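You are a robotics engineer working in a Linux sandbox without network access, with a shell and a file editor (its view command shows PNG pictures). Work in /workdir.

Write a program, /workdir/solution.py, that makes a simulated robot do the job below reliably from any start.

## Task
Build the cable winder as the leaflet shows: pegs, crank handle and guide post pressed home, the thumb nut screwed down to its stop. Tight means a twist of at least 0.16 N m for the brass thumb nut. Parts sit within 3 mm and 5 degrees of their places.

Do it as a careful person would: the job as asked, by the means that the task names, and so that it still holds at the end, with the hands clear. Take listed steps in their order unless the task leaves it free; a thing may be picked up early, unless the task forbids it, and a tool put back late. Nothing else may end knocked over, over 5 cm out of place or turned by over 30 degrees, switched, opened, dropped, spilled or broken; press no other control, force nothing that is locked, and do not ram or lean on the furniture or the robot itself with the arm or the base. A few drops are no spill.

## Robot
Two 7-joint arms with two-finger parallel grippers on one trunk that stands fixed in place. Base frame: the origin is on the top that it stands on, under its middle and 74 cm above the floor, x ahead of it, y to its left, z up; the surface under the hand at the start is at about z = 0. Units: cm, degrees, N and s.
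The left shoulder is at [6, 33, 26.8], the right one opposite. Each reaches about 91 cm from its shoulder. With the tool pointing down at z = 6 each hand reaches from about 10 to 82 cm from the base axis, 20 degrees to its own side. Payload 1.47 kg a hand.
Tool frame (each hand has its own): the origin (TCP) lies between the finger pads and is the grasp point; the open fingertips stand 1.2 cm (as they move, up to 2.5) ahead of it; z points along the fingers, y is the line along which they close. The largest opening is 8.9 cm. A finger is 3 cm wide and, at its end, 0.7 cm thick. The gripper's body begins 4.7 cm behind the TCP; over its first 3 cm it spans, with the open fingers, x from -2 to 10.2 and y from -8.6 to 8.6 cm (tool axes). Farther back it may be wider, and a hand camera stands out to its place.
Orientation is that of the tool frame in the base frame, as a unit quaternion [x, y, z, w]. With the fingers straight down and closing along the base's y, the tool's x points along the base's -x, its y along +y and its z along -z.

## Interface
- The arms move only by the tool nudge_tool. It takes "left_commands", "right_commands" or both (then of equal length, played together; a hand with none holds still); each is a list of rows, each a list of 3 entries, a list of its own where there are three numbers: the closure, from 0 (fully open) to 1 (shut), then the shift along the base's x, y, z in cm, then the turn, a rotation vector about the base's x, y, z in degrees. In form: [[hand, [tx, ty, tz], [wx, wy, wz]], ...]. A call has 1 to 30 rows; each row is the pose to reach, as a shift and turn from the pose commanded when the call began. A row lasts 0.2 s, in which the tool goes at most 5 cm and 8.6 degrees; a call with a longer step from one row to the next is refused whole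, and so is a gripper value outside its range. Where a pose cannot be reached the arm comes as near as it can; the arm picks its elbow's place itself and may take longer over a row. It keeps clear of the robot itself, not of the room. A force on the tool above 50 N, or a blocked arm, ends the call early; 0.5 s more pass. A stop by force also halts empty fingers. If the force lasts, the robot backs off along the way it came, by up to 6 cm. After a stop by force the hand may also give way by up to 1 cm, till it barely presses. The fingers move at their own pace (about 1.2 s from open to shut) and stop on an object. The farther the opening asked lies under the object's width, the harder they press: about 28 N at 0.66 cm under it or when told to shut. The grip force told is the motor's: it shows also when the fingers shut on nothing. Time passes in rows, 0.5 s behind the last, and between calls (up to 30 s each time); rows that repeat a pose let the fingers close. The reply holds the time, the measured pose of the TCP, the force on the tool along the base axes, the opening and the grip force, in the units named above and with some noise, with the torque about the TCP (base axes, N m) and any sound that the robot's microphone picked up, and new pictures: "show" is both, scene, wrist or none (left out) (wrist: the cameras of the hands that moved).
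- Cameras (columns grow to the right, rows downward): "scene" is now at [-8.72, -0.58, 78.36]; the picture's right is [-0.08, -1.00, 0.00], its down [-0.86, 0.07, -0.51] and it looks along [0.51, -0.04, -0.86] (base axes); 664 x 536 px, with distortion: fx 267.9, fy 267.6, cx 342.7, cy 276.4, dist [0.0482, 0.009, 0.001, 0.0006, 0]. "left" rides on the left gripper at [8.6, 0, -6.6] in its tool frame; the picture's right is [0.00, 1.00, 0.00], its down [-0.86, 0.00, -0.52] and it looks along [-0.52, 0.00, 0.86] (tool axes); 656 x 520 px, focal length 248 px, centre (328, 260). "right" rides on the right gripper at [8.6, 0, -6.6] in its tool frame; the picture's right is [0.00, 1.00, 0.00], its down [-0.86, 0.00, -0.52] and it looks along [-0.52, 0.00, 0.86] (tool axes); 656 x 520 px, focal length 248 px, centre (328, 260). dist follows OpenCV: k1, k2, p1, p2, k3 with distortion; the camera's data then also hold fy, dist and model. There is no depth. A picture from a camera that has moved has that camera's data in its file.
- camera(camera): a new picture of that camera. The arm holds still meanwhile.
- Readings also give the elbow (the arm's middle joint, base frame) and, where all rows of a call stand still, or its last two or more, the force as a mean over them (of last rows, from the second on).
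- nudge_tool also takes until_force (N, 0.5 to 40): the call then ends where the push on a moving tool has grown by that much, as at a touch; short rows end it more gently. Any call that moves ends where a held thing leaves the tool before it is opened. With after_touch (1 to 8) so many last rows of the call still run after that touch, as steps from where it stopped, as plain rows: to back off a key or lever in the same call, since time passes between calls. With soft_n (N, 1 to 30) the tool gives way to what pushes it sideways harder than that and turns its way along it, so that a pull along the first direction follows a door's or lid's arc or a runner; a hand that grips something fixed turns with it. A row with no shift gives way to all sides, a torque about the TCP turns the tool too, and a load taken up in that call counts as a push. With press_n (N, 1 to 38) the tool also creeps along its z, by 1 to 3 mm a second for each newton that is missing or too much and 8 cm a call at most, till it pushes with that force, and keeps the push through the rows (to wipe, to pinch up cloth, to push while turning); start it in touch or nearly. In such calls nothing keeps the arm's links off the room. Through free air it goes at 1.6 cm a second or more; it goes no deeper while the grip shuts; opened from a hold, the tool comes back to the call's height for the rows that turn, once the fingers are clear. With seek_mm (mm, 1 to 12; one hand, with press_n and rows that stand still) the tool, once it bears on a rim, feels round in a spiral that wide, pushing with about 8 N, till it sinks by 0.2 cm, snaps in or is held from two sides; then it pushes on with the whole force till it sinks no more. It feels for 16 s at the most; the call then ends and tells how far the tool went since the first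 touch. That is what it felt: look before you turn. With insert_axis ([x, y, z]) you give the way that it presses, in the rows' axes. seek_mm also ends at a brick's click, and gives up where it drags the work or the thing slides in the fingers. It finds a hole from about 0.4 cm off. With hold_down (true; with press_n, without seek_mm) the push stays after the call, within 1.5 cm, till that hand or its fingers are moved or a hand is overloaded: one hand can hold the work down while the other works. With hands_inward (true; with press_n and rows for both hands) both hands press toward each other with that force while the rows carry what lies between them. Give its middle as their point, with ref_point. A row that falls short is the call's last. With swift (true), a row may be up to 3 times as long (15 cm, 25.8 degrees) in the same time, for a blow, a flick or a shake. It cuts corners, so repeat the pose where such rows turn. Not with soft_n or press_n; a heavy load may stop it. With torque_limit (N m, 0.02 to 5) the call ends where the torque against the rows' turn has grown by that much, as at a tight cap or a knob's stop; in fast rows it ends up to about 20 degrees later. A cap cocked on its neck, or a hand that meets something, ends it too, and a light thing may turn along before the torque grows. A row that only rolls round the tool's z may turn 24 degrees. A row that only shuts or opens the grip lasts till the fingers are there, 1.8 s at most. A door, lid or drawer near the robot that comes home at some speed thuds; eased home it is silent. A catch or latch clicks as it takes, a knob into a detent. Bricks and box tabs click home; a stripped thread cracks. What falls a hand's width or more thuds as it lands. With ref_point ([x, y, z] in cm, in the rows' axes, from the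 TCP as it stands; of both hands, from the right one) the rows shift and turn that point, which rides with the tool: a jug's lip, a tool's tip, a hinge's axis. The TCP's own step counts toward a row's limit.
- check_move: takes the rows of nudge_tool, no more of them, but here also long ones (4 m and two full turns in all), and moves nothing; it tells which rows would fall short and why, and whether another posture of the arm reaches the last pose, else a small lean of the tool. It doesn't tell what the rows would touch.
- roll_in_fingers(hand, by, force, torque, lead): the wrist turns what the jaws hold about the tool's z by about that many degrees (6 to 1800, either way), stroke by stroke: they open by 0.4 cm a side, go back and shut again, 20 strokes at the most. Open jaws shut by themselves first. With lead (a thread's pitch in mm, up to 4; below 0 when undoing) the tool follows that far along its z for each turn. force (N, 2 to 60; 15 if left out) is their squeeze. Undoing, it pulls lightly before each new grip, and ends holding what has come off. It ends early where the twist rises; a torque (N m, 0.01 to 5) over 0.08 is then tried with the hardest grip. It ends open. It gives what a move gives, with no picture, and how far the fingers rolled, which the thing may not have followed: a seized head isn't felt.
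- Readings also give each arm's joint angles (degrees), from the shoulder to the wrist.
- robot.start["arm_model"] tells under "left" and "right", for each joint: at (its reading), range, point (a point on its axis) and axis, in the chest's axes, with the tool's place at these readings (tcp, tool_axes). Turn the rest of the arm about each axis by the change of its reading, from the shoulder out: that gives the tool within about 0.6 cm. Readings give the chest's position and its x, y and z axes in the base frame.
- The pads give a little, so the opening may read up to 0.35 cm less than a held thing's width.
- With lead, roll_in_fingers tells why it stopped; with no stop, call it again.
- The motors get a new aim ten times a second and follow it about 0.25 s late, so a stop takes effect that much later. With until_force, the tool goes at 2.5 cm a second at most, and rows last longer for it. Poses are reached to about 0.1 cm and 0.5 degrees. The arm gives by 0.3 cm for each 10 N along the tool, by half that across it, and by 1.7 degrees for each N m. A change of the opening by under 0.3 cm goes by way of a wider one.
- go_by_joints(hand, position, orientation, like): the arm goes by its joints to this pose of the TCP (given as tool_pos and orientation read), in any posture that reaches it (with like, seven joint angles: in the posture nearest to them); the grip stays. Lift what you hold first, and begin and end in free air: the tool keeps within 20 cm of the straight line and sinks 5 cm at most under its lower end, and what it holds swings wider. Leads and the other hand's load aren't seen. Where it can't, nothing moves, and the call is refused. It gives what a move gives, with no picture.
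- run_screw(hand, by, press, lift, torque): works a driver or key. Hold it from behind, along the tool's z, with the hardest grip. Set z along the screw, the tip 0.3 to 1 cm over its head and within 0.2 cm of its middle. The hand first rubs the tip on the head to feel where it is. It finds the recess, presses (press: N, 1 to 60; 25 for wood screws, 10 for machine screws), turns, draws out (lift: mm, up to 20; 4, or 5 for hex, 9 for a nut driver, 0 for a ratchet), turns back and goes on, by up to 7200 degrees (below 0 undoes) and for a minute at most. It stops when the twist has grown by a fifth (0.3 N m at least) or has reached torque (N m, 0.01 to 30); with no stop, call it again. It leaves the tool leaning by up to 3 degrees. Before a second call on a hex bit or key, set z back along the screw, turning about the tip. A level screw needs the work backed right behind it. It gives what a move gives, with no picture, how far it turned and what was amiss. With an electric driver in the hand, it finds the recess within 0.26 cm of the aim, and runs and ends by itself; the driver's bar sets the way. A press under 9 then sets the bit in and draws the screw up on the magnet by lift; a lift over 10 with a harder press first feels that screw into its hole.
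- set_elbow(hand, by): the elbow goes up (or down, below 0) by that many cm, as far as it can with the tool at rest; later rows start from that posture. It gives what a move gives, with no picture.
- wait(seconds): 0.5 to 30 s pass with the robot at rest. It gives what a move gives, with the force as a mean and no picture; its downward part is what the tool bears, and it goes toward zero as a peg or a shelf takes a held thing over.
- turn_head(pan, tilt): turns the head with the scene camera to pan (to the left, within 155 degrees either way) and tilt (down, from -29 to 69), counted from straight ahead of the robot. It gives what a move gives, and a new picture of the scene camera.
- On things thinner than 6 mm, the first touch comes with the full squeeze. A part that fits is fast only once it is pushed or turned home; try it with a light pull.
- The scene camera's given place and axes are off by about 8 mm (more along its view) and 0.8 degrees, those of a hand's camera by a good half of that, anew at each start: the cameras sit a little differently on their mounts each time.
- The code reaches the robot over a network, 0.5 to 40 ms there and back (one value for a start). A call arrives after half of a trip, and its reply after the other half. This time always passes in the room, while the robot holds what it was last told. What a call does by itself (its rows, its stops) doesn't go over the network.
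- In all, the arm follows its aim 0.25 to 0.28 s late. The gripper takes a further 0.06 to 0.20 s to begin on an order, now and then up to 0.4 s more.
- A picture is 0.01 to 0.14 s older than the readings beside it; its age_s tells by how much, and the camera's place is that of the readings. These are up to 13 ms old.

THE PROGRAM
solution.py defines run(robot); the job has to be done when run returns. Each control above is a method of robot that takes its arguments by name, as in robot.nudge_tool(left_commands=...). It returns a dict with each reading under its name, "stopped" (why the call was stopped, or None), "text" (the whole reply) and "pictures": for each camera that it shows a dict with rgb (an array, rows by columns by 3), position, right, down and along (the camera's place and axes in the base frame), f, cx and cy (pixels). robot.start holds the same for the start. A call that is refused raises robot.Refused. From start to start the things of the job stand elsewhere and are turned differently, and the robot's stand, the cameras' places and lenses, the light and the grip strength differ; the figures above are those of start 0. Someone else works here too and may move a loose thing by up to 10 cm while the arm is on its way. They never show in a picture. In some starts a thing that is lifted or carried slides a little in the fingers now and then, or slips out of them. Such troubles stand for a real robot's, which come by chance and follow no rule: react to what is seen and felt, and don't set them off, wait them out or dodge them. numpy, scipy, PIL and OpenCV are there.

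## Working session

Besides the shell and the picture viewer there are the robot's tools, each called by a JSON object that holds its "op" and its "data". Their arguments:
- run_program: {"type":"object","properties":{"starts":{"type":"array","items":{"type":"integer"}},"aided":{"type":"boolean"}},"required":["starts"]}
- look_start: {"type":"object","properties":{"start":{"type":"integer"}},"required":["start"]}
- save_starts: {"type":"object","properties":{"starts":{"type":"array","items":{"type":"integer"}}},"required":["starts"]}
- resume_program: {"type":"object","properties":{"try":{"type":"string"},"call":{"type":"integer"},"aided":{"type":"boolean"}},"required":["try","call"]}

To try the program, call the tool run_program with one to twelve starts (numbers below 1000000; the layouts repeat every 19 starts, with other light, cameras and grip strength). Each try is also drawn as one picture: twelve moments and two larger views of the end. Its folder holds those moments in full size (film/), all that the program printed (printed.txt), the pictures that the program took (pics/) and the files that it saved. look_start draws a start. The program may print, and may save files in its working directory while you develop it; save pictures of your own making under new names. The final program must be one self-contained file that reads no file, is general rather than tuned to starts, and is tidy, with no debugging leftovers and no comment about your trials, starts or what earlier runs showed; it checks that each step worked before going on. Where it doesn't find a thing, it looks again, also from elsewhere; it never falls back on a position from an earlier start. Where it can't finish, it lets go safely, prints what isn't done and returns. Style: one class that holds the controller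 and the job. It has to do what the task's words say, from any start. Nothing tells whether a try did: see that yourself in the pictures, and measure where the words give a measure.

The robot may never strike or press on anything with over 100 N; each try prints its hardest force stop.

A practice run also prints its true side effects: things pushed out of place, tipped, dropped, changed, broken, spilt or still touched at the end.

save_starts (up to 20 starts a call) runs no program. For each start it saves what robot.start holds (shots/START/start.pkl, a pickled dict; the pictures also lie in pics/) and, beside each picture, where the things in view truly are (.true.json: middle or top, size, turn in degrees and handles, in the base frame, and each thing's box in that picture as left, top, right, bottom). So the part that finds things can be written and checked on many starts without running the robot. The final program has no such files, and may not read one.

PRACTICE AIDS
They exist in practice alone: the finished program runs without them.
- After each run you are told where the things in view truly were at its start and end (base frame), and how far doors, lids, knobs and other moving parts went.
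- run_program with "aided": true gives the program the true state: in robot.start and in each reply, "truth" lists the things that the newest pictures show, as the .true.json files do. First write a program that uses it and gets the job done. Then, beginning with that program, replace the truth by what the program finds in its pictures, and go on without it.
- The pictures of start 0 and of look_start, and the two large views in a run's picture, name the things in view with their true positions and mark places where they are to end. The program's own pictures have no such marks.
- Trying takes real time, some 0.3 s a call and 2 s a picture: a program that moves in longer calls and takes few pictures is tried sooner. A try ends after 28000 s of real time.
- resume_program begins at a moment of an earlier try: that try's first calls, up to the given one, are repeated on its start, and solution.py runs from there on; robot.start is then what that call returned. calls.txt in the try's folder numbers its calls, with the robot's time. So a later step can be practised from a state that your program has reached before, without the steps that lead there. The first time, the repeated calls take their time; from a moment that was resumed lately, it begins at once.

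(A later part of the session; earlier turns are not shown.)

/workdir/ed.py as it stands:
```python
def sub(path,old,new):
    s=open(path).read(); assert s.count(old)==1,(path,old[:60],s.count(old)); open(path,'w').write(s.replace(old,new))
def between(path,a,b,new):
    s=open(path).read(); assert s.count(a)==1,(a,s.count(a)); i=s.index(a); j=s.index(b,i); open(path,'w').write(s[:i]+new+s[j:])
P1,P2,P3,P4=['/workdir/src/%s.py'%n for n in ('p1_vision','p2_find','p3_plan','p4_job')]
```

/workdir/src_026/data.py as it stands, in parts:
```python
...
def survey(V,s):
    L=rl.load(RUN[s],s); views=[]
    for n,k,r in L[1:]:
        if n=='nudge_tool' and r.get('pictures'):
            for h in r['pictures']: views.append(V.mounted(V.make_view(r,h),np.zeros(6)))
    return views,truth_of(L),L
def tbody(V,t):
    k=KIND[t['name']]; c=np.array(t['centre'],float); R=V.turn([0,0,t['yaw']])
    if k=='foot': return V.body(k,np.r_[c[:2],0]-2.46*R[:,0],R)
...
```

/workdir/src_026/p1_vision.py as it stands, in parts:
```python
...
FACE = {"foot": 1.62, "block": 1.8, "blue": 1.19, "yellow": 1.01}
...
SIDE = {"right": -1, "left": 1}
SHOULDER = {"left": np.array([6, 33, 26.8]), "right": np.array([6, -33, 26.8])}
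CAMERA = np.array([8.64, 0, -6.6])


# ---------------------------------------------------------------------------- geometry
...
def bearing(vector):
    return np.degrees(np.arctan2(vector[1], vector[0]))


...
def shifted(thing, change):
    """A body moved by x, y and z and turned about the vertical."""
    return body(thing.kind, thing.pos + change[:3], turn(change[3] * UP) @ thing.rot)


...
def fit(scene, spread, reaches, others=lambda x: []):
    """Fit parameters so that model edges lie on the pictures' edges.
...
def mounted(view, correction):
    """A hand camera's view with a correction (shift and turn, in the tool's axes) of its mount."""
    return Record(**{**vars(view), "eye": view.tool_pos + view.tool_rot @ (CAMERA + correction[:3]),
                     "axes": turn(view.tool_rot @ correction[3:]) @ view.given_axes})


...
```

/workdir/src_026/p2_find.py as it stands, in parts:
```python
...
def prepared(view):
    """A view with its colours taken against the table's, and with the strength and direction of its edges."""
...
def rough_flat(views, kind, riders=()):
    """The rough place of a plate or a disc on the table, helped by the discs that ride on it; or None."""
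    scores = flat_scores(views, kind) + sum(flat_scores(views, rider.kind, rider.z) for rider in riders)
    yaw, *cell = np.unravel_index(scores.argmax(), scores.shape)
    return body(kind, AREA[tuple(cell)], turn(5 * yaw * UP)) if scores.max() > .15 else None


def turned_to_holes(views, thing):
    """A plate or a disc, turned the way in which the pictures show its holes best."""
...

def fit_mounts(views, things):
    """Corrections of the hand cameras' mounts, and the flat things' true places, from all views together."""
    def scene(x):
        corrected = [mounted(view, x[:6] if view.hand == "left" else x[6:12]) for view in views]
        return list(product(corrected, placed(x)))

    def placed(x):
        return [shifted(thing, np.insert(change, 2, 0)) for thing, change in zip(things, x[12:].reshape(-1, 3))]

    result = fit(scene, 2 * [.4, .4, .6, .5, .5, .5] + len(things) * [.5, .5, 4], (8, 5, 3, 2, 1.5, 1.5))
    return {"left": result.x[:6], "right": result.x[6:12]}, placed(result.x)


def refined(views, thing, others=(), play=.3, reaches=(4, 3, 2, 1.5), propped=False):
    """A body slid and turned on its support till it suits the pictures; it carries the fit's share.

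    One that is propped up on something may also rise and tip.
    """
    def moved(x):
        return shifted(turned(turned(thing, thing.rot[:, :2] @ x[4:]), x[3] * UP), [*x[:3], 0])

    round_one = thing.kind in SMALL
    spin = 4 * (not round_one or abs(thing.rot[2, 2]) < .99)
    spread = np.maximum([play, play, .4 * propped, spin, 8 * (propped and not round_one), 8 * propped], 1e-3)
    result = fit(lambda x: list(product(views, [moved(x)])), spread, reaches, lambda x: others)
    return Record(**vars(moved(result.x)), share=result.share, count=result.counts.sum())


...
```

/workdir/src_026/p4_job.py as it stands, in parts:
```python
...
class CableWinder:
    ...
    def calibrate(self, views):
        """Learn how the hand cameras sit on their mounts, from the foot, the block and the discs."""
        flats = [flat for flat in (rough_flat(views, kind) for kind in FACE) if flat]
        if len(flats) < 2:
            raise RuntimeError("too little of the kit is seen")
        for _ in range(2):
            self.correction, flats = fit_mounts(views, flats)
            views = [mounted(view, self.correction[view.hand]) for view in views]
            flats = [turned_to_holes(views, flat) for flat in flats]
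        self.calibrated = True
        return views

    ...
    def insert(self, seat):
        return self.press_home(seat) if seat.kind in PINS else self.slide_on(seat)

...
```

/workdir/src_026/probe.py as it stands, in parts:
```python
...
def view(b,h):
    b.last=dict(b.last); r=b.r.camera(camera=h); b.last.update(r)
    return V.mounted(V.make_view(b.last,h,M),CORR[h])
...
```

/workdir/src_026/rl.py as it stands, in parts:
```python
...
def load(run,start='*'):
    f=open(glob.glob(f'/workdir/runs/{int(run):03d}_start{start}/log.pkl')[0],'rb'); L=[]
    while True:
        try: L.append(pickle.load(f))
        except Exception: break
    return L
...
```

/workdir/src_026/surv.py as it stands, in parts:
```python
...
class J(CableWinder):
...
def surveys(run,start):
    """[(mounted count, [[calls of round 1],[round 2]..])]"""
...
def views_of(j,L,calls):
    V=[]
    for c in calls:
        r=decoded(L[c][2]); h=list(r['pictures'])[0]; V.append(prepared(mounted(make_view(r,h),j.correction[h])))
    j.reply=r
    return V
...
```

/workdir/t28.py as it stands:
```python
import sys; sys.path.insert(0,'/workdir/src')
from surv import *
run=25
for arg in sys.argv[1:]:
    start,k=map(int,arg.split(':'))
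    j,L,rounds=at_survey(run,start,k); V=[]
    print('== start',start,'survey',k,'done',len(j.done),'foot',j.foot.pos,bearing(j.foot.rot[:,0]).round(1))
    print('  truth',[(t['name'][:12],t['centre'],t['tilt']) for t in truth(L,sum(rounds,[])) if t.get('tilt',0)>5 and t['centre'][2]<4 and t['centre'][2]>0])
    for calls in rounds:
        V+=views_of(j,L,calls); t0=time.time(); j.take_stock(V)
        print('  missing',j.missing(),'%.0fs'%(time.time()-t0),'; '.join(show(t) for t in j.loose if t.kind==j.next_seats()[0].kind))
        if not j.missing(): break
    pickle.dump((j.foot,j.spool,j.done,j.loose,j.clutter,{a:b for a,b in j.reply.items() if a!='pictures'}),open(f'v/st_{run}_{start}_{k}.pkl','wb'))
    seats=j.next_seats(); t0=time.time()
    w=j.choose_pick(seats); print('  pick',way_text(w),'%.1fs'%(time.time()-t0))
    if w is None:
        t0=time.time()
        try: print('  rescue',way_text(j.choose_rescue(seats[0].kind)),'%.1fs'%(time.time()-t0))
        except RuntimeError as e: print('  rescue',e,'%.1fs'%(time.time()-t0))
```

View /workdir/v/views.png

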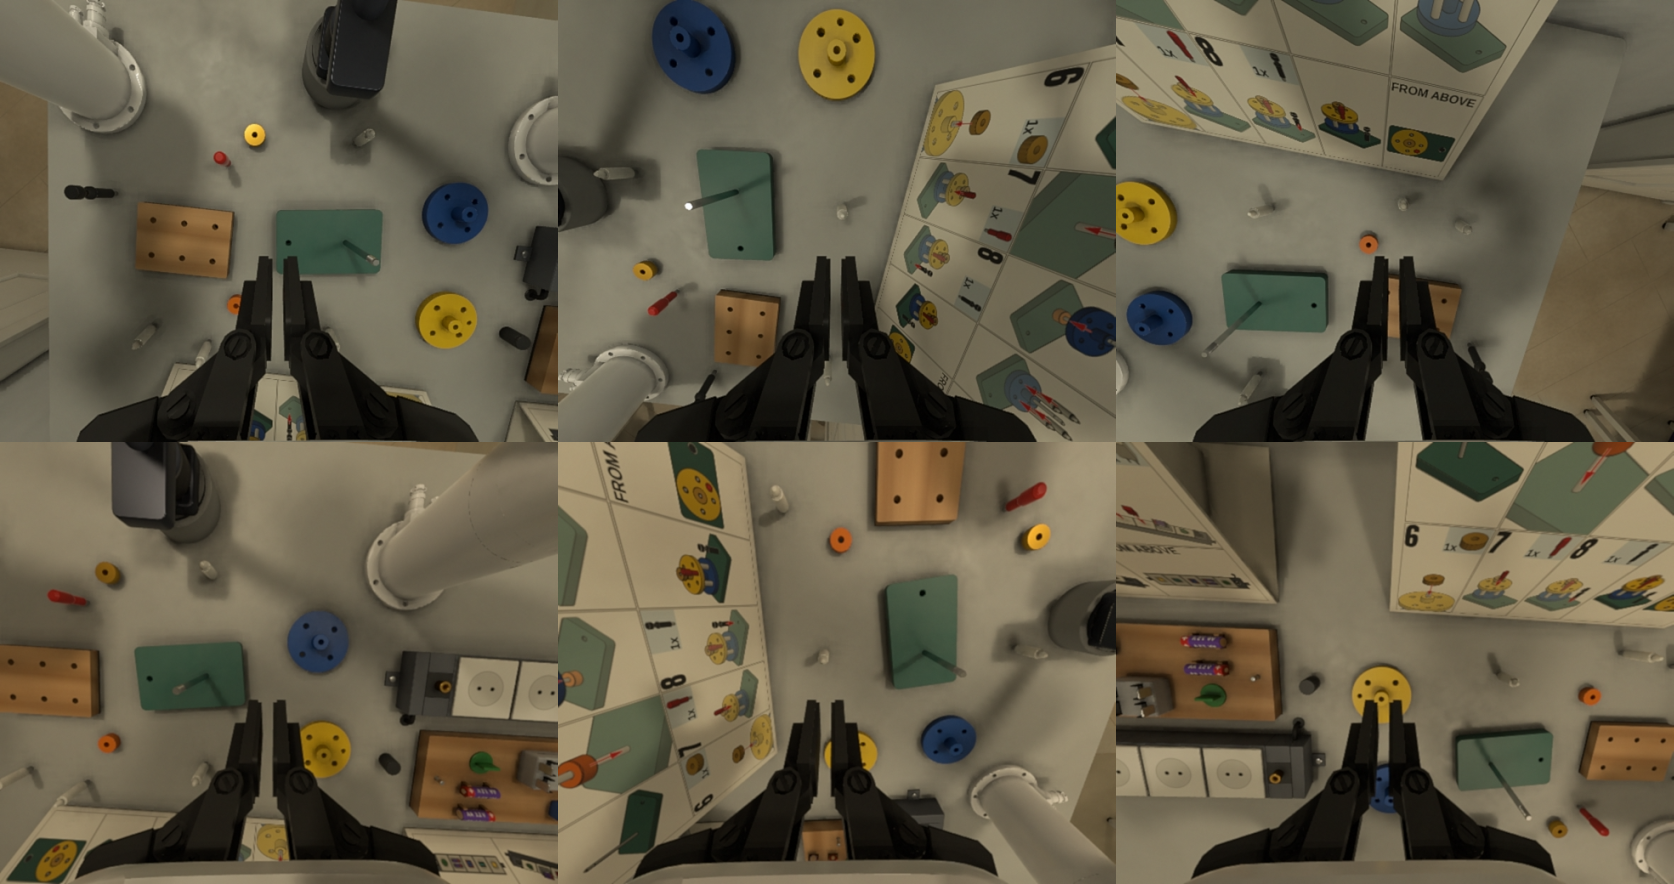

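```bash
cd /workdir && cat > t39.py <<'EOF'
import sys; sys.path.insert(0,'/workdir/src')
from surv import *
run,start=27,65
L=load(run,start); j=J(R); V=views_of(j,L,surveys(run,start)[0][1][0])
flats=[rough_flat(V,k) for k in FACE]; print([(f.kind,f.pos[:2],round(bearing(f.rot[:,0]))) for f in flats])
print([(t['name'],t['centre'],t['yaw']) for t in L[0][2]['truth'] if any(w in t['name'] for w in('foot','disc','peg block'))])
def fm(views,things,reaches):
    def scene(x):
        corrected=[mounted(view,x[:6] if view.hand=='left' else x[6:12]) for view in views]
        return list(product(corrected,placed(x)))
    def placed(x): return [shifted(thing,np.insert(change,2,0)) for thing,change in zip(things,x[12:].reshape(-1,3))]
    r=fit(scene,2*[.4,.4,.6,.5,.5,.5]+len(things)*[.5,.5,4],reaches)
    s=(r.shares*r.counts).reshape(len(views),-1).sum(1)/r.counts.reshape(len(views),-1).sum(1)
    print(reaches,r.x[:6],r.x[6:12],s); return r.x,placed(r.x)
for reaches in ((8,5,3,2,1.5,1.5),(12,8,5,3,2,1.5),(16,12,8,5,3,2,1.5),(16,16,12,12,8,8,5,3,2,1.5),(24,16,12,8,5,3,2,1.5)):
    fm(V,flats,reaches)
for path in sorted(glob.glob('v/cal_*.pkl')): c=pickle.load(open(path,'rb'))[0]; print(path,c['left'],c['right'])
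EOF
python3 t39.py
```

```text
[('foot', array([25. , -0.5]), 100), ('block', array([ 27. , -19.5]), 85), ('blue', array([18.5, 20. ]), 0), ('yellow', array([35. , 22.5]), 0)]
[('winder foot', [24.4, 1.9, 5.8], -83.0), ('blue disc', [18.0, 20.5, 1.6], 42.0), ('yellow disc', [35.0, 22.6, 1.3], 137.0), ('peg block', [26.5, -19.5, 0.9], -90.0)]
(8, 5, 3, 2, 1.5, 1.5) [ 0.73  0.39  0.   -0.9  -0.19 -0.7 ] [ 0.04 -0.03  0.49 -0.3   0.14 -0.39] [0.67 0.66 0.61 0.74 0.64 0.65 0.63 0.65]
(12, 8, 5, 3, 2, 1.5) [ 0.72  0.39  0.   -0.91 -0.19 -0.7 ] [ 0.04 -0.03  0.48 -0.3   0.15 -0.39] [0.68 0.68 0.62 0.74 0.67 0.68 0.62 0.68]
(16, 12, 8, 5, 3, 2, 1.5) [ 0.72  0.39  0.   -0.91 -0.19 -0.7 ] [ 0.04 -0.03  0.49 -0.3   0.14 -0.39] [0.68 0.67 0.62 0.74 0.66 0.68 0.62 0.68]
(16, 16, 12, 12, 8, 8, 5, 3, 2, 1.5) [ 0.73  0.39  0.   -0.9  -0.2  -0.7 ] [ 0.05 -0.03  0.49 -0.3   0.13 -0.38] [0.72 0.72 0.66 0.74 0.71 0.72 0.64 0.75]
(24, 16, 12, 8, 5, 3, 2, 1.5) [ 0.73  0.39  0.   -0.9  -0.2  -0.7 ] [ 0.04 -0.03  0.49 -0.3   0.14 -0.39] [0.68 0.67 0.62 0.74 0.66 0.68 0.63 0.68]
v/cal_19_17.pkl [ 0.68 -0.07 -0.02 -0.3  -0.08  0.11] [ 0.27 -0.22 -0.61 -0.13 -0.05 -0.19]
v/cal_19_5.pkl [ 0.02  0.03 -0.01 -0.04 -0.33  0.08] [-0.4  -0.14  0.38  0.14  0.48  0.18]
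v/cal_21_14.pkl [-0.36  0.18  0.06  0.01  0.28 -0.17] [ 0.29 -0.02 -0.03  0.29  0.08 -0.11]
v/cal_21_15.pkl [ 0.32 -0.03 -0.18 -0.27  0.04 -0.22] [-0.08 -0.12 -0.01  0.24  0.17  0.47]
v/cal_21_16.pkl [-0.34  0.22 -0.52  0.18 -0.07  0.03] [ 0.66  0.41 -0.03  0.   -0.03  0.09]
v/cal_21_17.pkl [ 0.67 -0.04 -0.01 -0.29 -0.06  0.18] [ 0.26 -0.18 -0.59 -0.13 -0.07 -0.14]
v/cal_21_22.pkl [-0.37 -0.03  0.8  -0.18  0.04 -0.45] [ 0.1  -0.34  0.05 -0.58 -0.02 -0.17]
v/cal_21_24.pkl [-0.14  0.27  0.1  -0.01  0.02 -0.31] [ 0.31  0.11  0.32  0.11  0.36 -0.32]
v/cal_21_34.pkl [ 0.23 -0.22 -0.1  -0.12  0.43  0.11] [ 0.22  0.73 -0.33  0.1   0.18 -0.02]
v/cal_21_36.pkl [ 0.13  0.35  0.63 -0.21  0.12  0.72] [-0.57 -0.33  0.25  0.29  0.09  0.36]
v/cal_24_16.pkl [-0.3   0.21 -0.49  0.16 -0.13  0.05] [ 0.66  0.45 -0.03  0.08 -0.04  0.1 ]
v/cal_24_21.pkl [ 0.05 -0.19  0.42 -0.02 -0.26 -0.16] [ 0.61 -0.2  -0.42 -0.16 -0.38  0.1 ]
v/cal_24_34.pkl [ 0.25 -0.21 -0.08 -0.15  0.38  0.18] [ 0.23  0.74 -0.31  0.09  0.14  0.02]
v/cal_24_35.pkl [ 0.51  0.21 -0.98 -0.17 -0.21  0.38] [ 0.22 -0.06 -0.45  0.32  0.07 -0.29]
v/cal_25_38.pkl [-0.15  0.42 -0.95  0.08 -0.34  0.08] [-0.37  0.26  0.41 -0.2  -0.25  0.17]
v/cal_25_39.pkl [-0.45 -0.05  0.67 -0.05 -0.07 -0.28] [ 0.12  0.56  0.18 -0.09 -0.7   0.15]
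v/cal_25_41.pkl [-0.34  0.4  -0.46 -0.27  0.44 -0.03] [-0.28 -0.84  0.63  0.36  0.22 -0.1 ]
v/cal_25_42.pkl [ 0.18 -0.12 -0.38  0.03  0.04  0.05] [ 0.13  0.18  0.27 -0.13  0.28 -0.45]
v/cal_25_44.pkl [-0.49 -0.11  0.23 -0.31 -0.43 -0.08] [-0.18  0.44 -0.74  0.07  0.03 -0.55]
v/cal_25_45.pkl [ 0.08  0.05 -0.15  0.03  0.41  0.1 ] [-0.1   0.05 -0.3   0.21 -0.49  0.63]
v/cal_25_46.pkl [ 0.63  0.12 -0.2   0.1  -0.1   0.33] [ 0.21 -0.43 -0.61 -0.37 -0.55 -0.1 ]
v/cal_25_47.pkl [ 0.15  0.06 -0.36 -0.25 -0.1   0.45] [-0.29  0.12 -0.55  0.06  0.06 -0.31]
v/cal_27_65.pkl [ 0.05  0.64 -0.38 -0.04  0.79  0.7 ] [ 0.08 -0.07  0.48 -0.23  0.14 -0.56]
```

```bash
cd /workdir && cat > /tmp/e7.py <<'EOF'
from ed import *
between(P2,'def fit_mounts(','def refined(','''def fit_mounts(views, things, start, reaches):
    """Fit the corrections of the hand cameras' mounts and the flat things' places, to all views together.

    Returns both, and the share of edges found by the camera that is matched worse.
    """
    def corrections(x):
        return {"left": start["left"] + x[:6], "right": start["right"] + x[6:12]}

    def placed(x):
        return [shifted(thing, np.insert(change, 2, 0)) for thing, change in zip(things, x[12:].reshape(-1, 3))]

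    result = fit(lambda x: list(product([mounted(view, corrections(x)[view.hand]) for view in views], placed(x))),
                 2 * [.4, .4, .6, .5, .5, .5] + len(things) * [.5, .5, 4], reaches)
    hands = np.repeat([view.hand for view in views], len(things))
    shares = [np.average(result.shares, weights=result.counts * (hands == hand) + 1e-6) for hand in SIDE]
    return corrections(result.x), placed(result.x), min(shares)


''')
between(P4,'        for _ in range(2):\n            self.correction','        return views\n\n    def next_seats','''        for reaches in (16, 12, 8, 5, 3, 2), (6, 4, 3, 2, 1.5, 1.5):
            self.correction, flats, share = fit_mounts(views, flats, self.correction, reaches)
            views = [mounted(view, self.correction[view.hand]) for view in views]
            flats = [turned_to_holes(views, flat) for flat in flats]
        self.calibrated = share > .65
''')
EOF
PYTHONPATH=/workdir python3 /tmp/e7.py; rm v/cal_27_65.pkl; cat > t40.py <<'EOF'
import sys; sys.path.insert(0,'/workdir/src')
from surv import *
rng=np.random.default_rng(int(sys.argv[1])); shares=[]
_fm=M.fit_mounts
def fm(*a):
    r=_fm(*a); shares.append(r[2]); return r
M.fit_mounts=fm
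for run,start in [(27,s) for s in (65,57,58,60,61,63,64,66)][int(sys.argv[1])::2]+[(21,s) for s in (13,14,15,16,17,18,24,36)][int(sys.argv[1])::2]:
    L=load(run,start); j=J(R); V=views_of(j,L,surveys(run,start)[0][1][0]); t0=time.time()
    j.calibrate(V); true=j.correction; out=['%.2f %.2f %.0fs |'%(*shares[-2:],time.time()-t0)]
    for trial in range(4):
        j.correction={h:true[h]+2.2*rng.normal(size=6)*[.35,.35,.45,.3,.3,.3] for h in SIDE}
        j.calibrate([prepared(mounted(v,j.correction[v.hand])) for v in V])
        out.append('%.2f/%.2f'%(shares[-1],max(np.abs(j.correction[h]-true[h]).max() for h in SIDE)))
    print(run,start,*out)
EOF
export OMP_NUM_THREADS=1 OPENBLAS_NUM_THREADS=1; (timeout 570 python3 -u t40.py 0 > v/a.txt 2>&1 &  timeout 570 python3 -u t40.py 1 > v/b.txt 2>&1; wait); cat v/a.txt v/b.txt
```

```text
27 65 0.66 0.88 2s | 0.88/0.00 0.88/0.00 0.88/0.01 0.88/0.00
27 58 0.67 0.85 2s | 0.41/1.17 0.85/0.00 0.85/0.01 0.85/0.00
27 61 0.73 0.91 2s | 0.91/0.00 0.29/1.91 0.91/0.00 0.91/0.00
27 64 0.64 0.81 2s | 0.81/0.00 0.81/0.00 0.81/0.08 0.81/0.00
21 13 0.85 0.87 2s | 0.87/0.00 0.87/0.00 0.87/0.00 0.47/0.85
21 15 0.72 0.84 3s | 0.29/2.32 0.30/1.56 0.84/0.00 0.83/0.06
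21 17 0.68 0.82 2s | 0.82/0.00 0.17/2.02 0.80/0.09 0.82/0.00
21 24 0.72 0.85 2s | 0.85/0.00 0.85/0.00 0.85/0.00 0.52/1.53
27 57 0.86 0.87 2s | 0.87/0.00 0.87/0.00 0.36/1.14 0.87/0.00
27 60 0.71 0.82 2s | 0.82/0.00 0.82/0.00 0.82/0.00 0.82/0.00
27 63 0.89 0.90 2s | 0.90/0.00 0.90/0.00 0.78/0.13 0.90/0.00
27 66 0.74 0.90 2s | 0.90/0.01 0.90/0.00 0.90/0.01 0.90/0.01
21 14 0.67 0.82 2s | 0.25/2.42 0.82/0.00 0.82/0.00 0.82/0.00
21 16 0.87 0.88 2s | 0.88/0.00 0.88/0.01 0.88/0.00 0.88/0.01
21 18 0.75 0.85 2s | 0.85/0.00 0.85/0.01 0.85/0.01 0.85/0.01
21 36 0.72 0.87 4s | 0.62/0.35 0.87/0.00 0.87/0.00 0.87/0.00
```

```bash
cd /workdir && cat > /tmp/e8.py <<'EOF'
from ed import *
between(P2,'def fit_mounts(','def refined(','''def fit_mounts(views, flats, start):
    """Fit corrections of the hand cameras' mounts, and the flat things' places, to all views together.

    The result holds the corrections and the share of edges found, each for both hands.
    """
    def corrections(x):
        return {"left": start["left"] + x[:6], "right": start["right"] + x[6:12]}

    def corrected(x):
        return [mounted(view, corrections(x)[view.hand]) for view in views]

    def placed(x):
        return [shifted(flat, np.insert(change, 2, 0)) for flat, change in zip(flats, x[12:].reshape(-1, 3))]

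    for reaches in (16, 12, 8, 5, 3, 2), (6, 4, 3, 2, 1.5, 1.5):
        result = fit(lambda x: list(product(corrected(x), placed(x))), 2 * MOUNT_SPREAD + len(flats) * [.5, .5, 4], reaches)
        start, flats = corrections(result.x), [turned_to_holes(corrected(result.x), flat) for flat in placed(result.x)]
    hands = np.repeat([view.hand for view in views], len(flats))
    return Record(corrections=start, shares={hand: np.average(result.shares, weights=result.counts * (hands == hand) + 1e-6)
                                             for hand in SIDE})


''')
sub(P1,'''CAMERA = np.array([8.64, 0, -6.6])
''','''CAMERA = np.array([8.64, 0, -6.6])
MOUNT_SPREAD = [.4, .4, .6, .5, .5, .5]  # how far a hand camera may be shifted and turned on its mount
''')
between(P4,'        for reaches in (16, 12','    def next_seats','''        start, best, chance = self.correction, 0, np.random.default_rng(0)
        for _ in range(15):
            result = fit_mounts(views, flats, start)
            worse = min(SIDE, key=result.shares.get)
            if result.shares[worse] > best:
                self.correction, best = result.corrections, result.shares[worse]
            if best > .78:
                break
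            start = {**self.correction, worse: chance.normal(0, MOUNT_SPREAD)}
        self.calibrated = best > .7
        return [mounted(view, self.correction[view.hand]) for view in views]

''')
sub(P4,'"""Learn how the hand cameras sit on their mounts, from the foot, the block and the discs."""','''"""Learn how the hand cameras sit on their mounts, from the foot, the block and the discs.

        Where a camera's pictures are matched badly, the fit begins anew from another guess.
        """''')
EOF
PYTHONPATH=/workdir python3 /tmp/e8.py; sed -i 's/shares.append(r\[2\])/shares.append(min(r.shares.values()))/; s/out=\[.*$/out=["%.2f n%d %.0fs |"%(shares[-1],len(shares),time.time()-t0)]; del shares[:]/; s/^        out.append.*$/        out.append("%.2f n%d %.2f;"%(max(shares),len(shares),max(np.abs(j.correction[h]-true[h]).max() for h in SIDE))); del shares[:]/' t40.py
export OMP_NUM_THREADS=1 OPENBLAS_NUM_THREADS=1; (timeout 570 python3 -u t40.py 0 > v/a.txt 2>&1 &  timeout 570 python3 -u t40.py 1 > v/b.txt 2>&1; wait); cat v/a.txt v/b.txt
```

```text
27 65 0.88 n1 4s | 0.88 n1 0.00; 0.88 n1 0.00; 0.88 n1 0.01; 0.88 n1 0.00;
27 58 0.85 n1 3s | 0.85 n2 0.00; 0.85 n1 0.00; 0.85 n1 0.01; 0.85 n1 0.00;
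27 61 0.91 n1 3s | 0.91 n1 0.00; 0.91 n2 0.00; 0.91 n1 0.00; 0.91 n1 0.00;
27 64 0.81 n1 4s | 0.81 n1 0.00; 0.81 n1 0.00; 0.81 n1 0.08; 0.81 n1 0.00;
21 13 0.87 n1 3s | 0.87 n1 0.00; 0.87 n1 0.00; 0.87 n1 0.00; 0.87 n2 0.00;
21 15 0.84 n1 2s | 0.83 n3 0.00; 0.83 n3 0.00; 0.84 n1 0.00; 0.83 n1 0.06;
21 17 0.82 n1 2s | 0.82 n1 0.00; 0.80 n2 0.10; 0.80 n1 0.09; 0.82 n1 0.00;
21 24 0.85 n1 3s | 0.85 n1 0.00; 0.85 n1 0.00; 0.85 n1 0.00; 0.85 n2 0.00;
27 57 0.87 n1 4s | 0.87 n1 0.00; 0.87 n1 0.00; 0.87 n2 0.00; 0.87 n1 0.00;
27 60 0.82 n1 3s | 0.82 n1 0.00; 0.82 n1 0.00; 0.82 n1 0.00; 0.82 n1 0.00;
27 63 0.90 n1 3s | 0.90 n1 0.00; 0.90 n1 0.00; 0.78 n1 0.13; 0.90 n1 0.00;
27 66 0.90 n1 5s | 0.90 n1 0.01; 0.90 n1 0.00; 0.90 n1 0.01; 0.90 n1 0.01;
21 14 0.82 n1 5s | 0.69 n15 0.05; 0.82 n1 0.00; 0.82 n1 0.00; 0.82 n1 0.00;
21 16 0.88 n1 3s | 0.88 n1 0.00; 0.88 n1 0.01; 0.88 n1 0.00; 0.88 n1 0.01;
21 18 0.85 n1 3s | 0.85 n1 0.00; 0.85 n1 0.01; 0.85 n1 0.01; 0.85 n1 0.01;
21 36 0.87 n1 3s | 0.87 n2 0.00; 0.87 n1 0.00; 0.87 n1 0.00; 0.87 n1 0.00;
```

```bash
cd /workdir && for s in 58 64 66 63 61 57; do echo "=========== $s"; grep -v "^   [0-9]\|track_winder\|is_seated\|RECOVER\|SURVEY\|\* complete\|track_hold\|take_stock" runs/027_start$s/printed.txt | grep -B3 -A3 "touched something\|fell short\|isn't where\|isn't seen\|no peg" | cut -c1-170; done
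```

```text
=========== 58
PICK left ring at [34.16  7.38 -0.  ] tilt -18 swing -18 cost 1.2
  * track_part [34.19  7.3  -0.  ] ['0.85'] ['0.85/85']
  * track_part failed ['0.11/85']
Trouble: the ring isn't where it was.
PICK right ring at [35.31 -0.6  -0.  ] tilt -18 swing 57 cost 1.2
  * track_part [35.34 -0.56 -0.  ] ['0.96'] ['0.96/85']
  * track_part [35.31 -0.59 -0.  ] ['0.86'] ['0.86/85']
--
PICK left ring at [50.44  5.13  1.38] tilt 0 swing -61 cost 3.1
  * track_part [50.45  5.06  1.38] ['0.81'] ['0.81/70']
  * track_part [50.46  5.01  1.38] ['0.81'] ['0.81/69']
Trouble: the left hand touched something on its way down.
PICK right ring at [50.44  5.15  1.38] tilt -0 swing 47 cost 3.7
  * track_part [50.44  5.17  1.38] ['0.94'] ['0.94/86']
  * track_part [50.41  5.16  1.38] ['0.88'] ['0.88/85']
Trouble: the right hand touched something on its way down.
PICK left ring at [50.42  5.16  1.38] tilt 0 swing -61 cost 4.7
  * track_part [50.42  5.08  1.38] ['0.87'] ['0.87/70']
  * track_part [50.42  5.02  1.38] ['0.74'] ['0.74/69']
Trouble: the left hand touched something on its way down.
PICK right ring at [50.43  5.13  1.38] tilt -0 swing 47 cost 5.2
  * track_part [50.45  5.14  1.38] ['0.94'] ['0.94/86']
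  * track_part [50.44  5.14  1.38] ['0.88'] ['0.88/85']
--
  * track_part [ 24.22 -33.79   0.  ] ['0.81'] ['0.81/95']
  * track_part [ 24.17 -33.82   0.  ] ['0.88'] ['0.88/97']
MOUNT right peg at [23.55  3.56  3.2 ] tilt -18 swing 12 cost 1.8
Trouble: the right hand fell short.
MOUNT right peg at [19.95  1.26  3.2 ] tilt -19 swing 98 cost 2.2
The peg is mounted.
PICK right peg at [37.32 -4.63  0.7 ] tilt 0 swing -72 cost 0.0
=========== 64
  * track_part [40.92  6.77  0.7 ] ['0.86', '0.72'] ['0.72/110']
MOUNT right peg at [26.68  4.45  3.2 ] tilt -35 swing 133 cost 2.5
The peg is mounted.
Trouble: no peg is found within reach.
Trouble: no peg is found within reach.
PICK right peg at [35.31 -4.51  0.7 ] tilt 0 swing -45 cost 8.9
  * track_part [35.45 -4.51  0.7 ] ['0.85'] ['0.85/94']
  * track_part [35.5  -4.53  0.7 ] ['0.86', '0.75'] ['0.75/92']
=========== 66
=========== 63
PICK left nut at [39.  4.  0.] tilt 0 swing 56 cost 0.0
  * track_part [39.41  4.31 -0.  ] ['0.80'] ['0.80/85']
  * track_part failed ['0.07/85']
Trouble: the nut isn't where it was.
PICK right nut at [44.7  11.23 -0.  ] tilt 0 swing 71 cost 0.3
  * track_part [44.73 11.24 -0.  ] ['0.96'] ['0.96/85']
  * track_part [44.74 11.24 -0.  ] ['0.75', '0.28'] ['0.28/101']
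--
  * track_part [ 22.83 -10.73   0.  ] ['0.95'] ['0.95/97']
  * track_part [ 22.84 -10.76   0.  ] ['0.92'] ['0.92/107']
MOUNT left post at [21.6   6.87  0.55] tilt 0 swing -6 cost 0.0
Trouble: the post isn't seen at its seat.
FINISH 
The cable winder is built.
cpu 180
=========== 61
SET_DOWN 
PICK left nut at [38.    9.    1.46] tilt 55 swing -9 cost 2.8
  * track_part failed ['0.20/102']
Trouble: the nut isn't where it was.
PICK right nut at [39.05  7.91 -0.  ] tilt 0 swing 99 cost 0.0
  * track_part [39.06  7.93 -0.  ] ['0.98'] ['0.98/85']
  * track_part [39.08  7.91 -0.  ] ['0.82', '0.42'] ['0.42/101']
=========== 57
PICK left ring at [21.54  4.97 -0.  ] tilt -18 swing -88 cost 1.2
  * track_part [21.51  4.93 -0.  ] ['1.00'] ['1.00/85']
  * track_part failed ['0.14/85']
Trouble: the ring isn't where it was.
PICK right ring at [16.64 -2.74 -0.  ] tilt -18 swing -25 cost 1.2
  * track_part [16.68 -2.75 -0.  ] ['0.96'] ['0.96/85']
  * track_part [16.61 -2.79 -0.  ] ['0.78'] ['0.78/85']
```

```bash
cd /workdir && sed -i 's/^run=25/run=int(sys.argv.pop(1))/' t28.py && python3 -c "
import sys; sys.path.insert(0,'src')
from surv import *
for s in (58,60,64,66): print(s,[(n,len(r)) for n,r in surveys(27,s)])"; grep -B12 "touched something" runs/027_start58/printed.txt | grep "nudge" | cut -c1-150 | head -24; grep -B6 "fell short" runs/027_start58/printed.txt | cut -c1-170; for s in 64 66; do echo "== $s"; grep "^PICK\|^MOUNT\|^SET\|^DROP\|^Trouble\|mounted\|take_stock" runs/027_start$s/printed.txt | sed 's/block.*\(peg\[[^]]*\] \[\)/\1/' | cut -c1-120 | tail -52; done
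```

```text
58 [(0, 1), (0, 1), (0, 1), (0, 1), (0, 1), (0, 1), (2, 1), (4, 1), (5, 1), (7, 1), (9, 1)]
60 [(0, 1), (0, 1), (1, 1), (2, 1), (3, 1), (7, 1), (8, 1), (8, 1), (8, 1), (8, 1), (8, 1), (8, 1)]
64 [(0, 1), (0, 1), (1, 1), (1, 1), (2, 1), (2, 1), (3, 1), (4, 1), (5, 1), (5, 1), (5, 1), (8, 1)]
66 [(0, 1), (1, 1), (2, 1), (5, 1), (7, 1), (8, 1), (8, 1)]
   117 t241 nudge l 20 [43.22, 15.26, 19.48] F [-0.3, -0.4, 0.1] w 4.63 0.0 e57  
   118 t244 nudge l 12 [50.33, 6.44, 17.43] F [0.3, 0.2, 0.7] w 4.63 0.0 e54  
   119 t244 nudge l 1 [50.32, 6.47, 17.44] F [0.1, -0.4, -0.1] w 4.63 0.1 e54 show=wrist  
   120 t249 nudge l 8 [50.51, 6.33, 6.56] F [0.0, 0.0, -0.4] w 4.63 0.1 e52 until_force=6  
   121 t250 nudge l 1 [50.51, 6.31, 6.6] F [-0.2, -0.2, 0.1] w 4.63 0.1 e52 show=wrist  
   122 t251 nudge l 1 [50.43, 6.35, 6.17] F [0.4, 0.1, 0.1] w 4.63 0.0 e52 until_force=6  
   123 t252 nudge l 2 [50.45, 6.3, 4.54] F [0.6, 0.1, -0.5] w 4.63 0.1 e51 until_force=6 stopped in row 2 (left hand): the force on the tool changed b
   153 t312 nudge r 20 [44.53, -7.48, 19.51] F [-0.6, 0.7, -0.6] w 4.61 0.0 e56  
   154 t315 nudge r 12 [50.4, 6.38, 17.47] F [-0.7, 0.0, -0.1] w 4.61 0.1 e50  
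   155 t316 nudge r 1 [50.43, 6.33, 17.49] F [-0.5, -0.2, 0.3] w 4.61 0.0 e50 show=wrist  
   156 t321 nudge r 8 [50.55, 6.49, 6.49] F [0.5, -0.8, 0.3] w 4.61 0.0 e47 until_force=6  
   157 t321 nudge r 1 [50.55, 6.48, 6.52] F [0.1, 0.0, -0.6] w 4.61 0.0 e47 show=wrist  
   158 t322 nudge r 1 [50.45, 6.38, 6.12] F [-0.3, -0.4, 0.1] w 4.61 0.0 e47 until_force=6  
   159 t324 nudge r 2 [50.44, 6.47, 3.95] F [0.6, 0.7, 0.8] w 4.61 0.1 e46 until_force=6 stopped in row 2 (right hand): the force on the tool changed 
   189 t383 nudge l 20 [43.08, 15.2, 19.49] F [-0.9, -0.3, 1.0] w 4.62 0.1 e56  
   190 t386 nudge l 12 [50.56, 6.5, 17.41] F [-0.2, 0.4, -0.6] w 4.62 0.0 e54  
   191 t387 nudge l 1 [50.58, 6.5, 17.42] F [-0.7, 0.5, -0.1] w 4.62 0.1 e54 show=wrist  
   192 t392 nudge l 8 [50.53, 6.31, 6.68] F [0.0, 0.0, -0.2] w 4.62 0.0 e52 until_force=6  
   193 t393 nudge l 1 [50.53, 6.31, 6.71] F [0.3, 0.7, -0.4] w 4.62 0.2 e52 show=wrist  
   194 t394 nudge l 1 [50.48, 6.27, 6.13] F [-0.5, -0.6, -0.7] w 4.62 0.1 e52 until_force=6  
   195 t395 nudge l 2 [50.44, 6.32, 3.41] F [-1.5, -1.0, 2.9] w 4.55 0.1 e51 until_force=6  
   196 t396 nudge l 1 [50.34, 6.5, 2.78] F [-0.6, -0.3, 0.3] w 4.62 0.0 e50 until_force=6 stopped in row 1 (left hand): the force on the tool changed 
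  * track_winder [22.92  0.52] -97.2 spool [-0.02  0.05] -102.4 ['0.85/312']
   429 t842 nudge r 1 [23.93, 3.97, 10.5] F [-0.9, -1.3, -0.6] w 1.37 21.3 e39 until_force=6  
   430 t843 nudge r 1 [23.82, 3.98, 10.02] F [-0.8, 0.0, -0.6] w 1.37 21.1 e39 until_force=6  
   431 t844 nudge r 1 [23.93, 4.07, 9.7] F [0.5, 0.1, -0.5] w 1.37 21.6 e38 until_force=6  
   432 t844 nudge r 1 [23.7, 4.1, 9.52] F [-0.9, -0.6, -0.8] w 1.37 21.3 e38 until_force=6  
   433 t845 nudge r 13 [23.73, 4.08, 9.39] F [0.0, -0.1, -0.9] w 1.37 20.9 e38 until_force=5  
Trouble: the right hand fell short.
== 64
DROPPED peg at [32.48  4.5  19.39] [(array([29.6,  7.5,  5.9]), 1), (array([  2.3, -11.3,   2.7]), 0), (array([42.5, -5.
Trouble: test drop.
  * take_stock missing []; peg[40.04 -6.71  0.7 ] ['0.28/256']
PICK left peg at [  2.21 -11.29   0.  ] tilt 0 swing -40 cost 0.0
MOUNT left peg at [29.77  1.47  3.2 ] tilt 0 swing -35 cost 0.4
The peg is mounted.
PICK left peg at [40.04 -6.71  0.7 ] tilt 18 swing -21 cost 2.6
SET_DOWN 
DROPPED peg at [41.93 -1.9  17.51] [(array([29.6,  7.5,  5.9]), 1), (array([29.7,  1.5,  5.9]), 2), (array([40.2, -0.7, 
Trouble: test drop.
  * take_stock missing []; peg[40.21 -3.36  0.7 ] ['0.37/101']
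PICK right peg at [40.21 -3.36  0.7 ] tilt 0 swing 46 cost 0.0
SET_DOWN 
PICK right peg at [40.5   6.64  0.7 ] tilt 55 swing 45 cost 2.9
MOUNT right peg at [26.68  4.45  3.2 ] tilt -35 swing 133 cost 2.5
The peg is mounted.
Trouble: no peg is found within reach.
  * take_stock missing []; peg[35.27 -4.5   0.7 ] ['0.70/458']
Trouble: no peg is found within reach.
  * take_stock missing []; peg[35.31 -4.51  0.7 ] ['0.71/463']
PICK right peg at [35.31 -4.51  0.7 ] tilt 0 swing -45 cost 8.9
SET_DOWN 
DROPPED peg at [17.91  1.21 17.34] [(array([29.8,  7.5,  5.9]), 1), (array([29.7,  1.4,  5.9]), 1), (array([26.8,  4.6, 
Trouble: test drop.
  * take_stock missing []; peg[14.07 -2.03  0.7 ] ['0.15/468']
PICK left peg at [14.07 -2.03  0.7 ] tilt -0 swing 82 cost 0.0
SET_DOWN 
PICK left peg at [41.18  4.05  0.7 ] tilt 55 swing 120 cost 4.4
MOUNT left peg at [32.71  4.42  3.2 ] tilt -35 swing 44 cost 1.2
The peg is mounted.
PICK left yellow at [34.63 19.99  0.  ] tilt -18 swing 36 cost 1.2
MOUNT left yellow at [29.65  4.48  7.6 ] tilt -18 swing 3 cost 0.7
The yellow is mounted.
PICK left nut at [43.66 -7.6  -0.  ] tilt -0 swing -103 cost 0.0
MOUNT left nut at [29.66  4.51 11.  ] tilt -0 swing -103 cost 0.0
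The nut is mounted.
PICK left handle at [12.93 -2.22  0.79] tilt 35 swing -77 cost 1.2
SET_DOWN 
PICK left handle at [43.29 -3.17  0.79] tilt 55 swing 80 cost 3.8
SET_DOWN 
Trouble: the left hand was stopped in row 6 (left hand): the held thing left the tool; the commanded pose is now the mea
  * take_stock missing []; block[ 26.49 -19.49  -0.  ] post[ 8.99 -9.9   0.  ] handle[39.98  1.05  0.79] ['0.30/276']
PICK right handle at [39.98  1.05  0.79] tilt 0 swing 5 cost 0.0
SET_DOWN 
PICK right handle at [ 35.63 -23.63   0.79] tilt 55 swing 125 cost 2.2
SET_DOWN 
PICK right handle at [ 16. -10.   0.] tilt 0 swing -22 cost 0.0
MOUNT right handle at [27.06  2.29  7.65] tilt 0 swing -17 cost 0.4
The handle is mounted.
PICK right post at [ 8.99 -9.9   0.  ] tilt 0 swing 22 cost 0.2
MOUNT right post at [29.86 -3.85  0.55] tilt 0 swing 26 cost 0.0
The post is mounted.
== 66
The peg is mounted.
PICK left peg at [ 29.46 -12.75   0.  ] tilt 0 swing -102 cost 0.0
MOUNT left peg at [10.24  5.25  3.2 ] tilt 0 swing -102 cost 1.3
The peg is mounted.
PICK right peg at [ 48.91 -19.21   0.  ] tilt 0 swing -3 cost 0.5
MOUNT right peg at [13.18  8.12  3.2 ] tilt 0 swing 11 cost 0.8
The peg is mounted.
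PICK left peg at [42.57 -6.7   0.7 ] tilt 55 swing 6 cost 2.3
MOUNT left peg at [13.17  2.11  3.2 ] tilt -35 swing 1 cost 0.8
DROPPED peg at [31.08 -1.6  18.2 ] [(array([10.3,  5.1,  5.9]), 0), (array([37.4, -2.2,  0.7]), 90), (array([13.3,  8.1,
Trouble: test drop.
  * take_stock missing []; peg[34.79 -2.84  0.7 ] ['0.17/153']
PICK right peg at [34.79 -2.84  0.7 ] tilt 0 swing -29 cost 0.0
SET_DOWN 
PICK right peg at [33.87 -0.37  0.7 ] tilt 55 swing -101 cost 1.8
MOUNT right peg at [13.15  2.09  3.2 ] tilt -35 swing -122 cost 1.9
The peg is mounted.
PICK right yellow at [29.36 18.18  0.  ] tilt -18 swing -117 cost 1.2
MOUNT right yellow at [13.19  5.18  7.6 ] tilt -18 swing -34 cost 0.4
The yellow is mounted.
PICK right nut at [ 46.38 -31.43  -0.  ] tilt -0 swing -62 cost 0.0
MOUNT right nut at [13.36  5.09 11.  ] tilt -1 swing -56 cost 0.0
DROPPED nut at [ 40.7  -11.87  17.51] [(array([ 44.8, -23. ,   0.7]), 0)]
Trouble: test drop.
  * take_stock missing []; block[ 31.45 -24.46  -0.  ] post[ 23.06 -12.27   0.  ] handle[ 17.13 -13.77   0.  ] nut[ 44.7
PICK right nut at [ 44.72 -22.95  -0.  ] tilt 0 swing 60 cost 0.5
MOUNT right nut at [13.23  5.12 11.  ] tilt -1 swing 64 cost 0.0
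The nut is mounted.
PICK right handle at [ 17.13 -13.77   0.  ] tilt -0 swing -45 cost 2.1
MOUNT right handle at [10.59  2.99  7.65] tilt 1 swing -45 cost 0.5
DROPPED handle at [23.97 -2.65 19.41] [(array([21.4, -0.2,  0.8]), 85)]
Trouble: test drop.
  * take_stock missing []; block[ 31.45 -24.46  -0.  ] post[ 20.84 -12.86   0.69] handle[23.95  0.08  0.79] ['0.31/412']
PICK left handle at [23.95  0.08  0.79] tilt -35 swing 73 cost 7.4
SET_DOWN 
PICK left handle at [34.29  2.83  0.79] tilt 55 swing 84 cost 1.8
SET_DOWN 
PICK left handle at [32.   1.5  0. ] tilt 0 swing 110 cost 0.0
Trouble: the left hand was stopped in row 10 (left hand): the held thing left the tool; the commanded pose is now the me
  * take_stock missing []; block[ 31.45 -24.47  -0.  ] post[ 20.86 -12.85   0.69] handle[ 23.32 -12.02   0.79] ['0.25/20
PICK right handle at [ 23.32 -12.02   0.79] tilt 0 swing 6 cost 0.0
SET_DOWN 
PICK right handle at [30.68  3.79  0.79] tilt 55 swing 70 cost 3.8
SET_DOWN 
PICK right handle at [32.   1.5  0. ] tilt 0 swing -38 cost 0.0
MOUNT right handle at [10.62  2.98  7.65] tilt 0 swing -45 cost 1.8
The handle is mounted.
PICK right post at [ 20.86 -12.85   0.69] tilt -0 swing -130 cost 0.6
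SET_DOWN 
PICK right post at [35.07  3.27  0.69] tilt 55 swing -25 cost 1.8
MOUNT right post at [12.1  -3.22  0.55] tilt -31 swing -99 cost 0.4
The post is mounted.
```

```bash
cd /workdir && export OMP_NUM_THREADS=1 OPENBLAS_NUM_THREADS=1 && (timeout 560 python3 -u t28.py 27 60:6 60:7 60:8 > v/a.txt 2>&1 &  timeout 560 python3 -u t28.py 27 64:8 65:0 65:1 > v/b.txt 2>&1; wait); cat v/a.txt v/b.txt; grep -B8 "no peg is found" runs/027_start64/printed.txt | cut -c1-150 | head -30
```

```text
== start 60 survey 6 done 8 foot [25.87  1.42  0.  ] 177.0
  truth [('red crank ha', [32.7, 1.3, 0.8], 85), ('black guide ', [29.7, -25.8, 0.9], 86)]
  missing [] 15s handle[32.7  1.2  0.8] ax[ 0.28 -0.96  0.  ] 0.66
  pick None 0.5s
  rescue no handle is found within reach 0.8s
== start 60 survey 7 done 8 foot [25.89  1.42  0.  ] 177.2
  truth [('red crank ha', [32.7, 1.3, 0.8], 85), ('black guide ', [29.7, -25.8, 0.9], 86)]
  missing [] 18s handle[32.7  1.2  0.8] ax[ 0.29 -0.96  0.  ] 0.69
  pick None 0.7s
  rescue no handle is found within reach 1.1s
== start 60 survey 8 done 8 foot [25.88  1.44  0.  ] 176.8
  truth [('red crank ha', [32.7, 1.3, 0.8], 85), ('black guide ', [29.7, -25.8, 0.9], 86)]
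  missing [] 20s handle[32.7  1.3  0.8] ax[ 0.28 -0.96  0.  ] 0.68
  pick None 0.7s
  rescue no handle is found within reach 1.2s
== start 64 survey 8 done 5 foot [29.69  4.52  0.  ] -88.9
  truth [('winding peg', [35.3, -1.9, 0.7], 90)]
  missing [] 28s peg[35.3 -1.9  0.7] ax[-0.  1.  0.] 0.70
  pick None 0.6s
  rescue no peg is found within reach 0.8s
== start 65 survey 0 done 0 foot [24.07  4.28  0.  ] -83.4
  truth []
  missing [] 13s ring[ 36.  -10.9   0.6] ax[-0. -0.  1.] 0.91
  pick right ring[ 36.  -10.9   0.6] ax[-0. -0.  1.] 0.91 tilt -18 swing -51 cost 1.2 spare False width 2.8 stand True 2.4s
== start 65 survey 1 done 0 foot [24.06  4.26  0.  ] -83.4
  truth [('orange beari', [34.0, -10.7, 1.3], 90)]
  missing [] 21s ring[ 34.  -10.7   1.4] ax[ 0.96 -0.3  -0.  ] 0.88
  pick right ring[ 34.  -10.7   1.4] ax[ 0.96 -0.3  -0.  ] 0.88 tilt -0 swing -55 cost 0.6 spare False width 2.8 stand False 0.6s
   517 t1032 nudge r 13 [24.8, 3.89, 8.37] F [-0.2, -0.3, 0.8] w 1.42 14.5 e47 until_force=5 stopped in row 8 (right hand): the force on the tool chan
   518 t1034 nudge r 8 [24.86, 4.0, 7.75] F [-3.2, -0.9, 12.2] w 1.42 14.4 e47 press_n=13  snap
   519 t1036 nudge r 3 [24.85, 4.0, 7.78] F [0.7, -0.7, 0.5] w 2.4 0.1 e47  
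   520 t1038 nudge r 7 [24.88, 3.86, 16.92] F [0.3, -0.1, 0.1] w 2.4 0.0 e49  
   521 t1038 nudge r 1 [24.84, 3.9, 16.94] F [-0.2, 0.1, 0.8] w 2.4 0.1 e49 show=wrist  
  * is_seated ('peg', True, array([-0.  , -0.  ,  0.17, -0.  ])) ['0.96/84']
The peg is mounted.
  * complete [29.76  4.51] -88.4 spool -90.4 ['0.96/84']
Trouble: no peg is found within reach.
--
   540 t1071 nudge l 16 [38.25, 4.59, 23.02] F [0.7, 0.1, 0.6] w 0.63 0.1 e56  
   541 t1072 nudge l 1 [38.22, 4.6, 23.01] F [0.0, -0.5, 0.5] w 0.63 0.0 e56 show=wrist  
   543 t1076 nudge l 18 [39.97, 22.44, 23.04] F [-0.5, -0.6, -0.5] w 0.63 0.0 e54  
   544 t1076 nudge l 1 [39.97, 22.42, 23.03] F [-0.5, 0.3, -0.7] w 0.63 0.1 e53 show=wrist  
   546 t1080 nudge l 18 [27.87, 30.4, 22.87] F [0.1, 0.1, -0.2] w 0.63 0.1 e49  
   547 t1081 nudge l 1 [27.9, 30.4, 22.89] F [-0.6, 0.1, 0.3] w 0.63 0.2 e49 show=wrist  
  * is_seated ('peg', False, array([-0.  , -0.03,  0.45,  0.  ])) ['0.21/442']
  * take_stock missing []; block[ 26.49 -19.47  -0.  ] yellow[34.65 20.   -0.  ] post[ 8.98 -9.9   0.  ] handle[13.43 -2.09 -0.  ] nut[43.67 -7.6  -0.
Trouble: no peg is found within reach.
```

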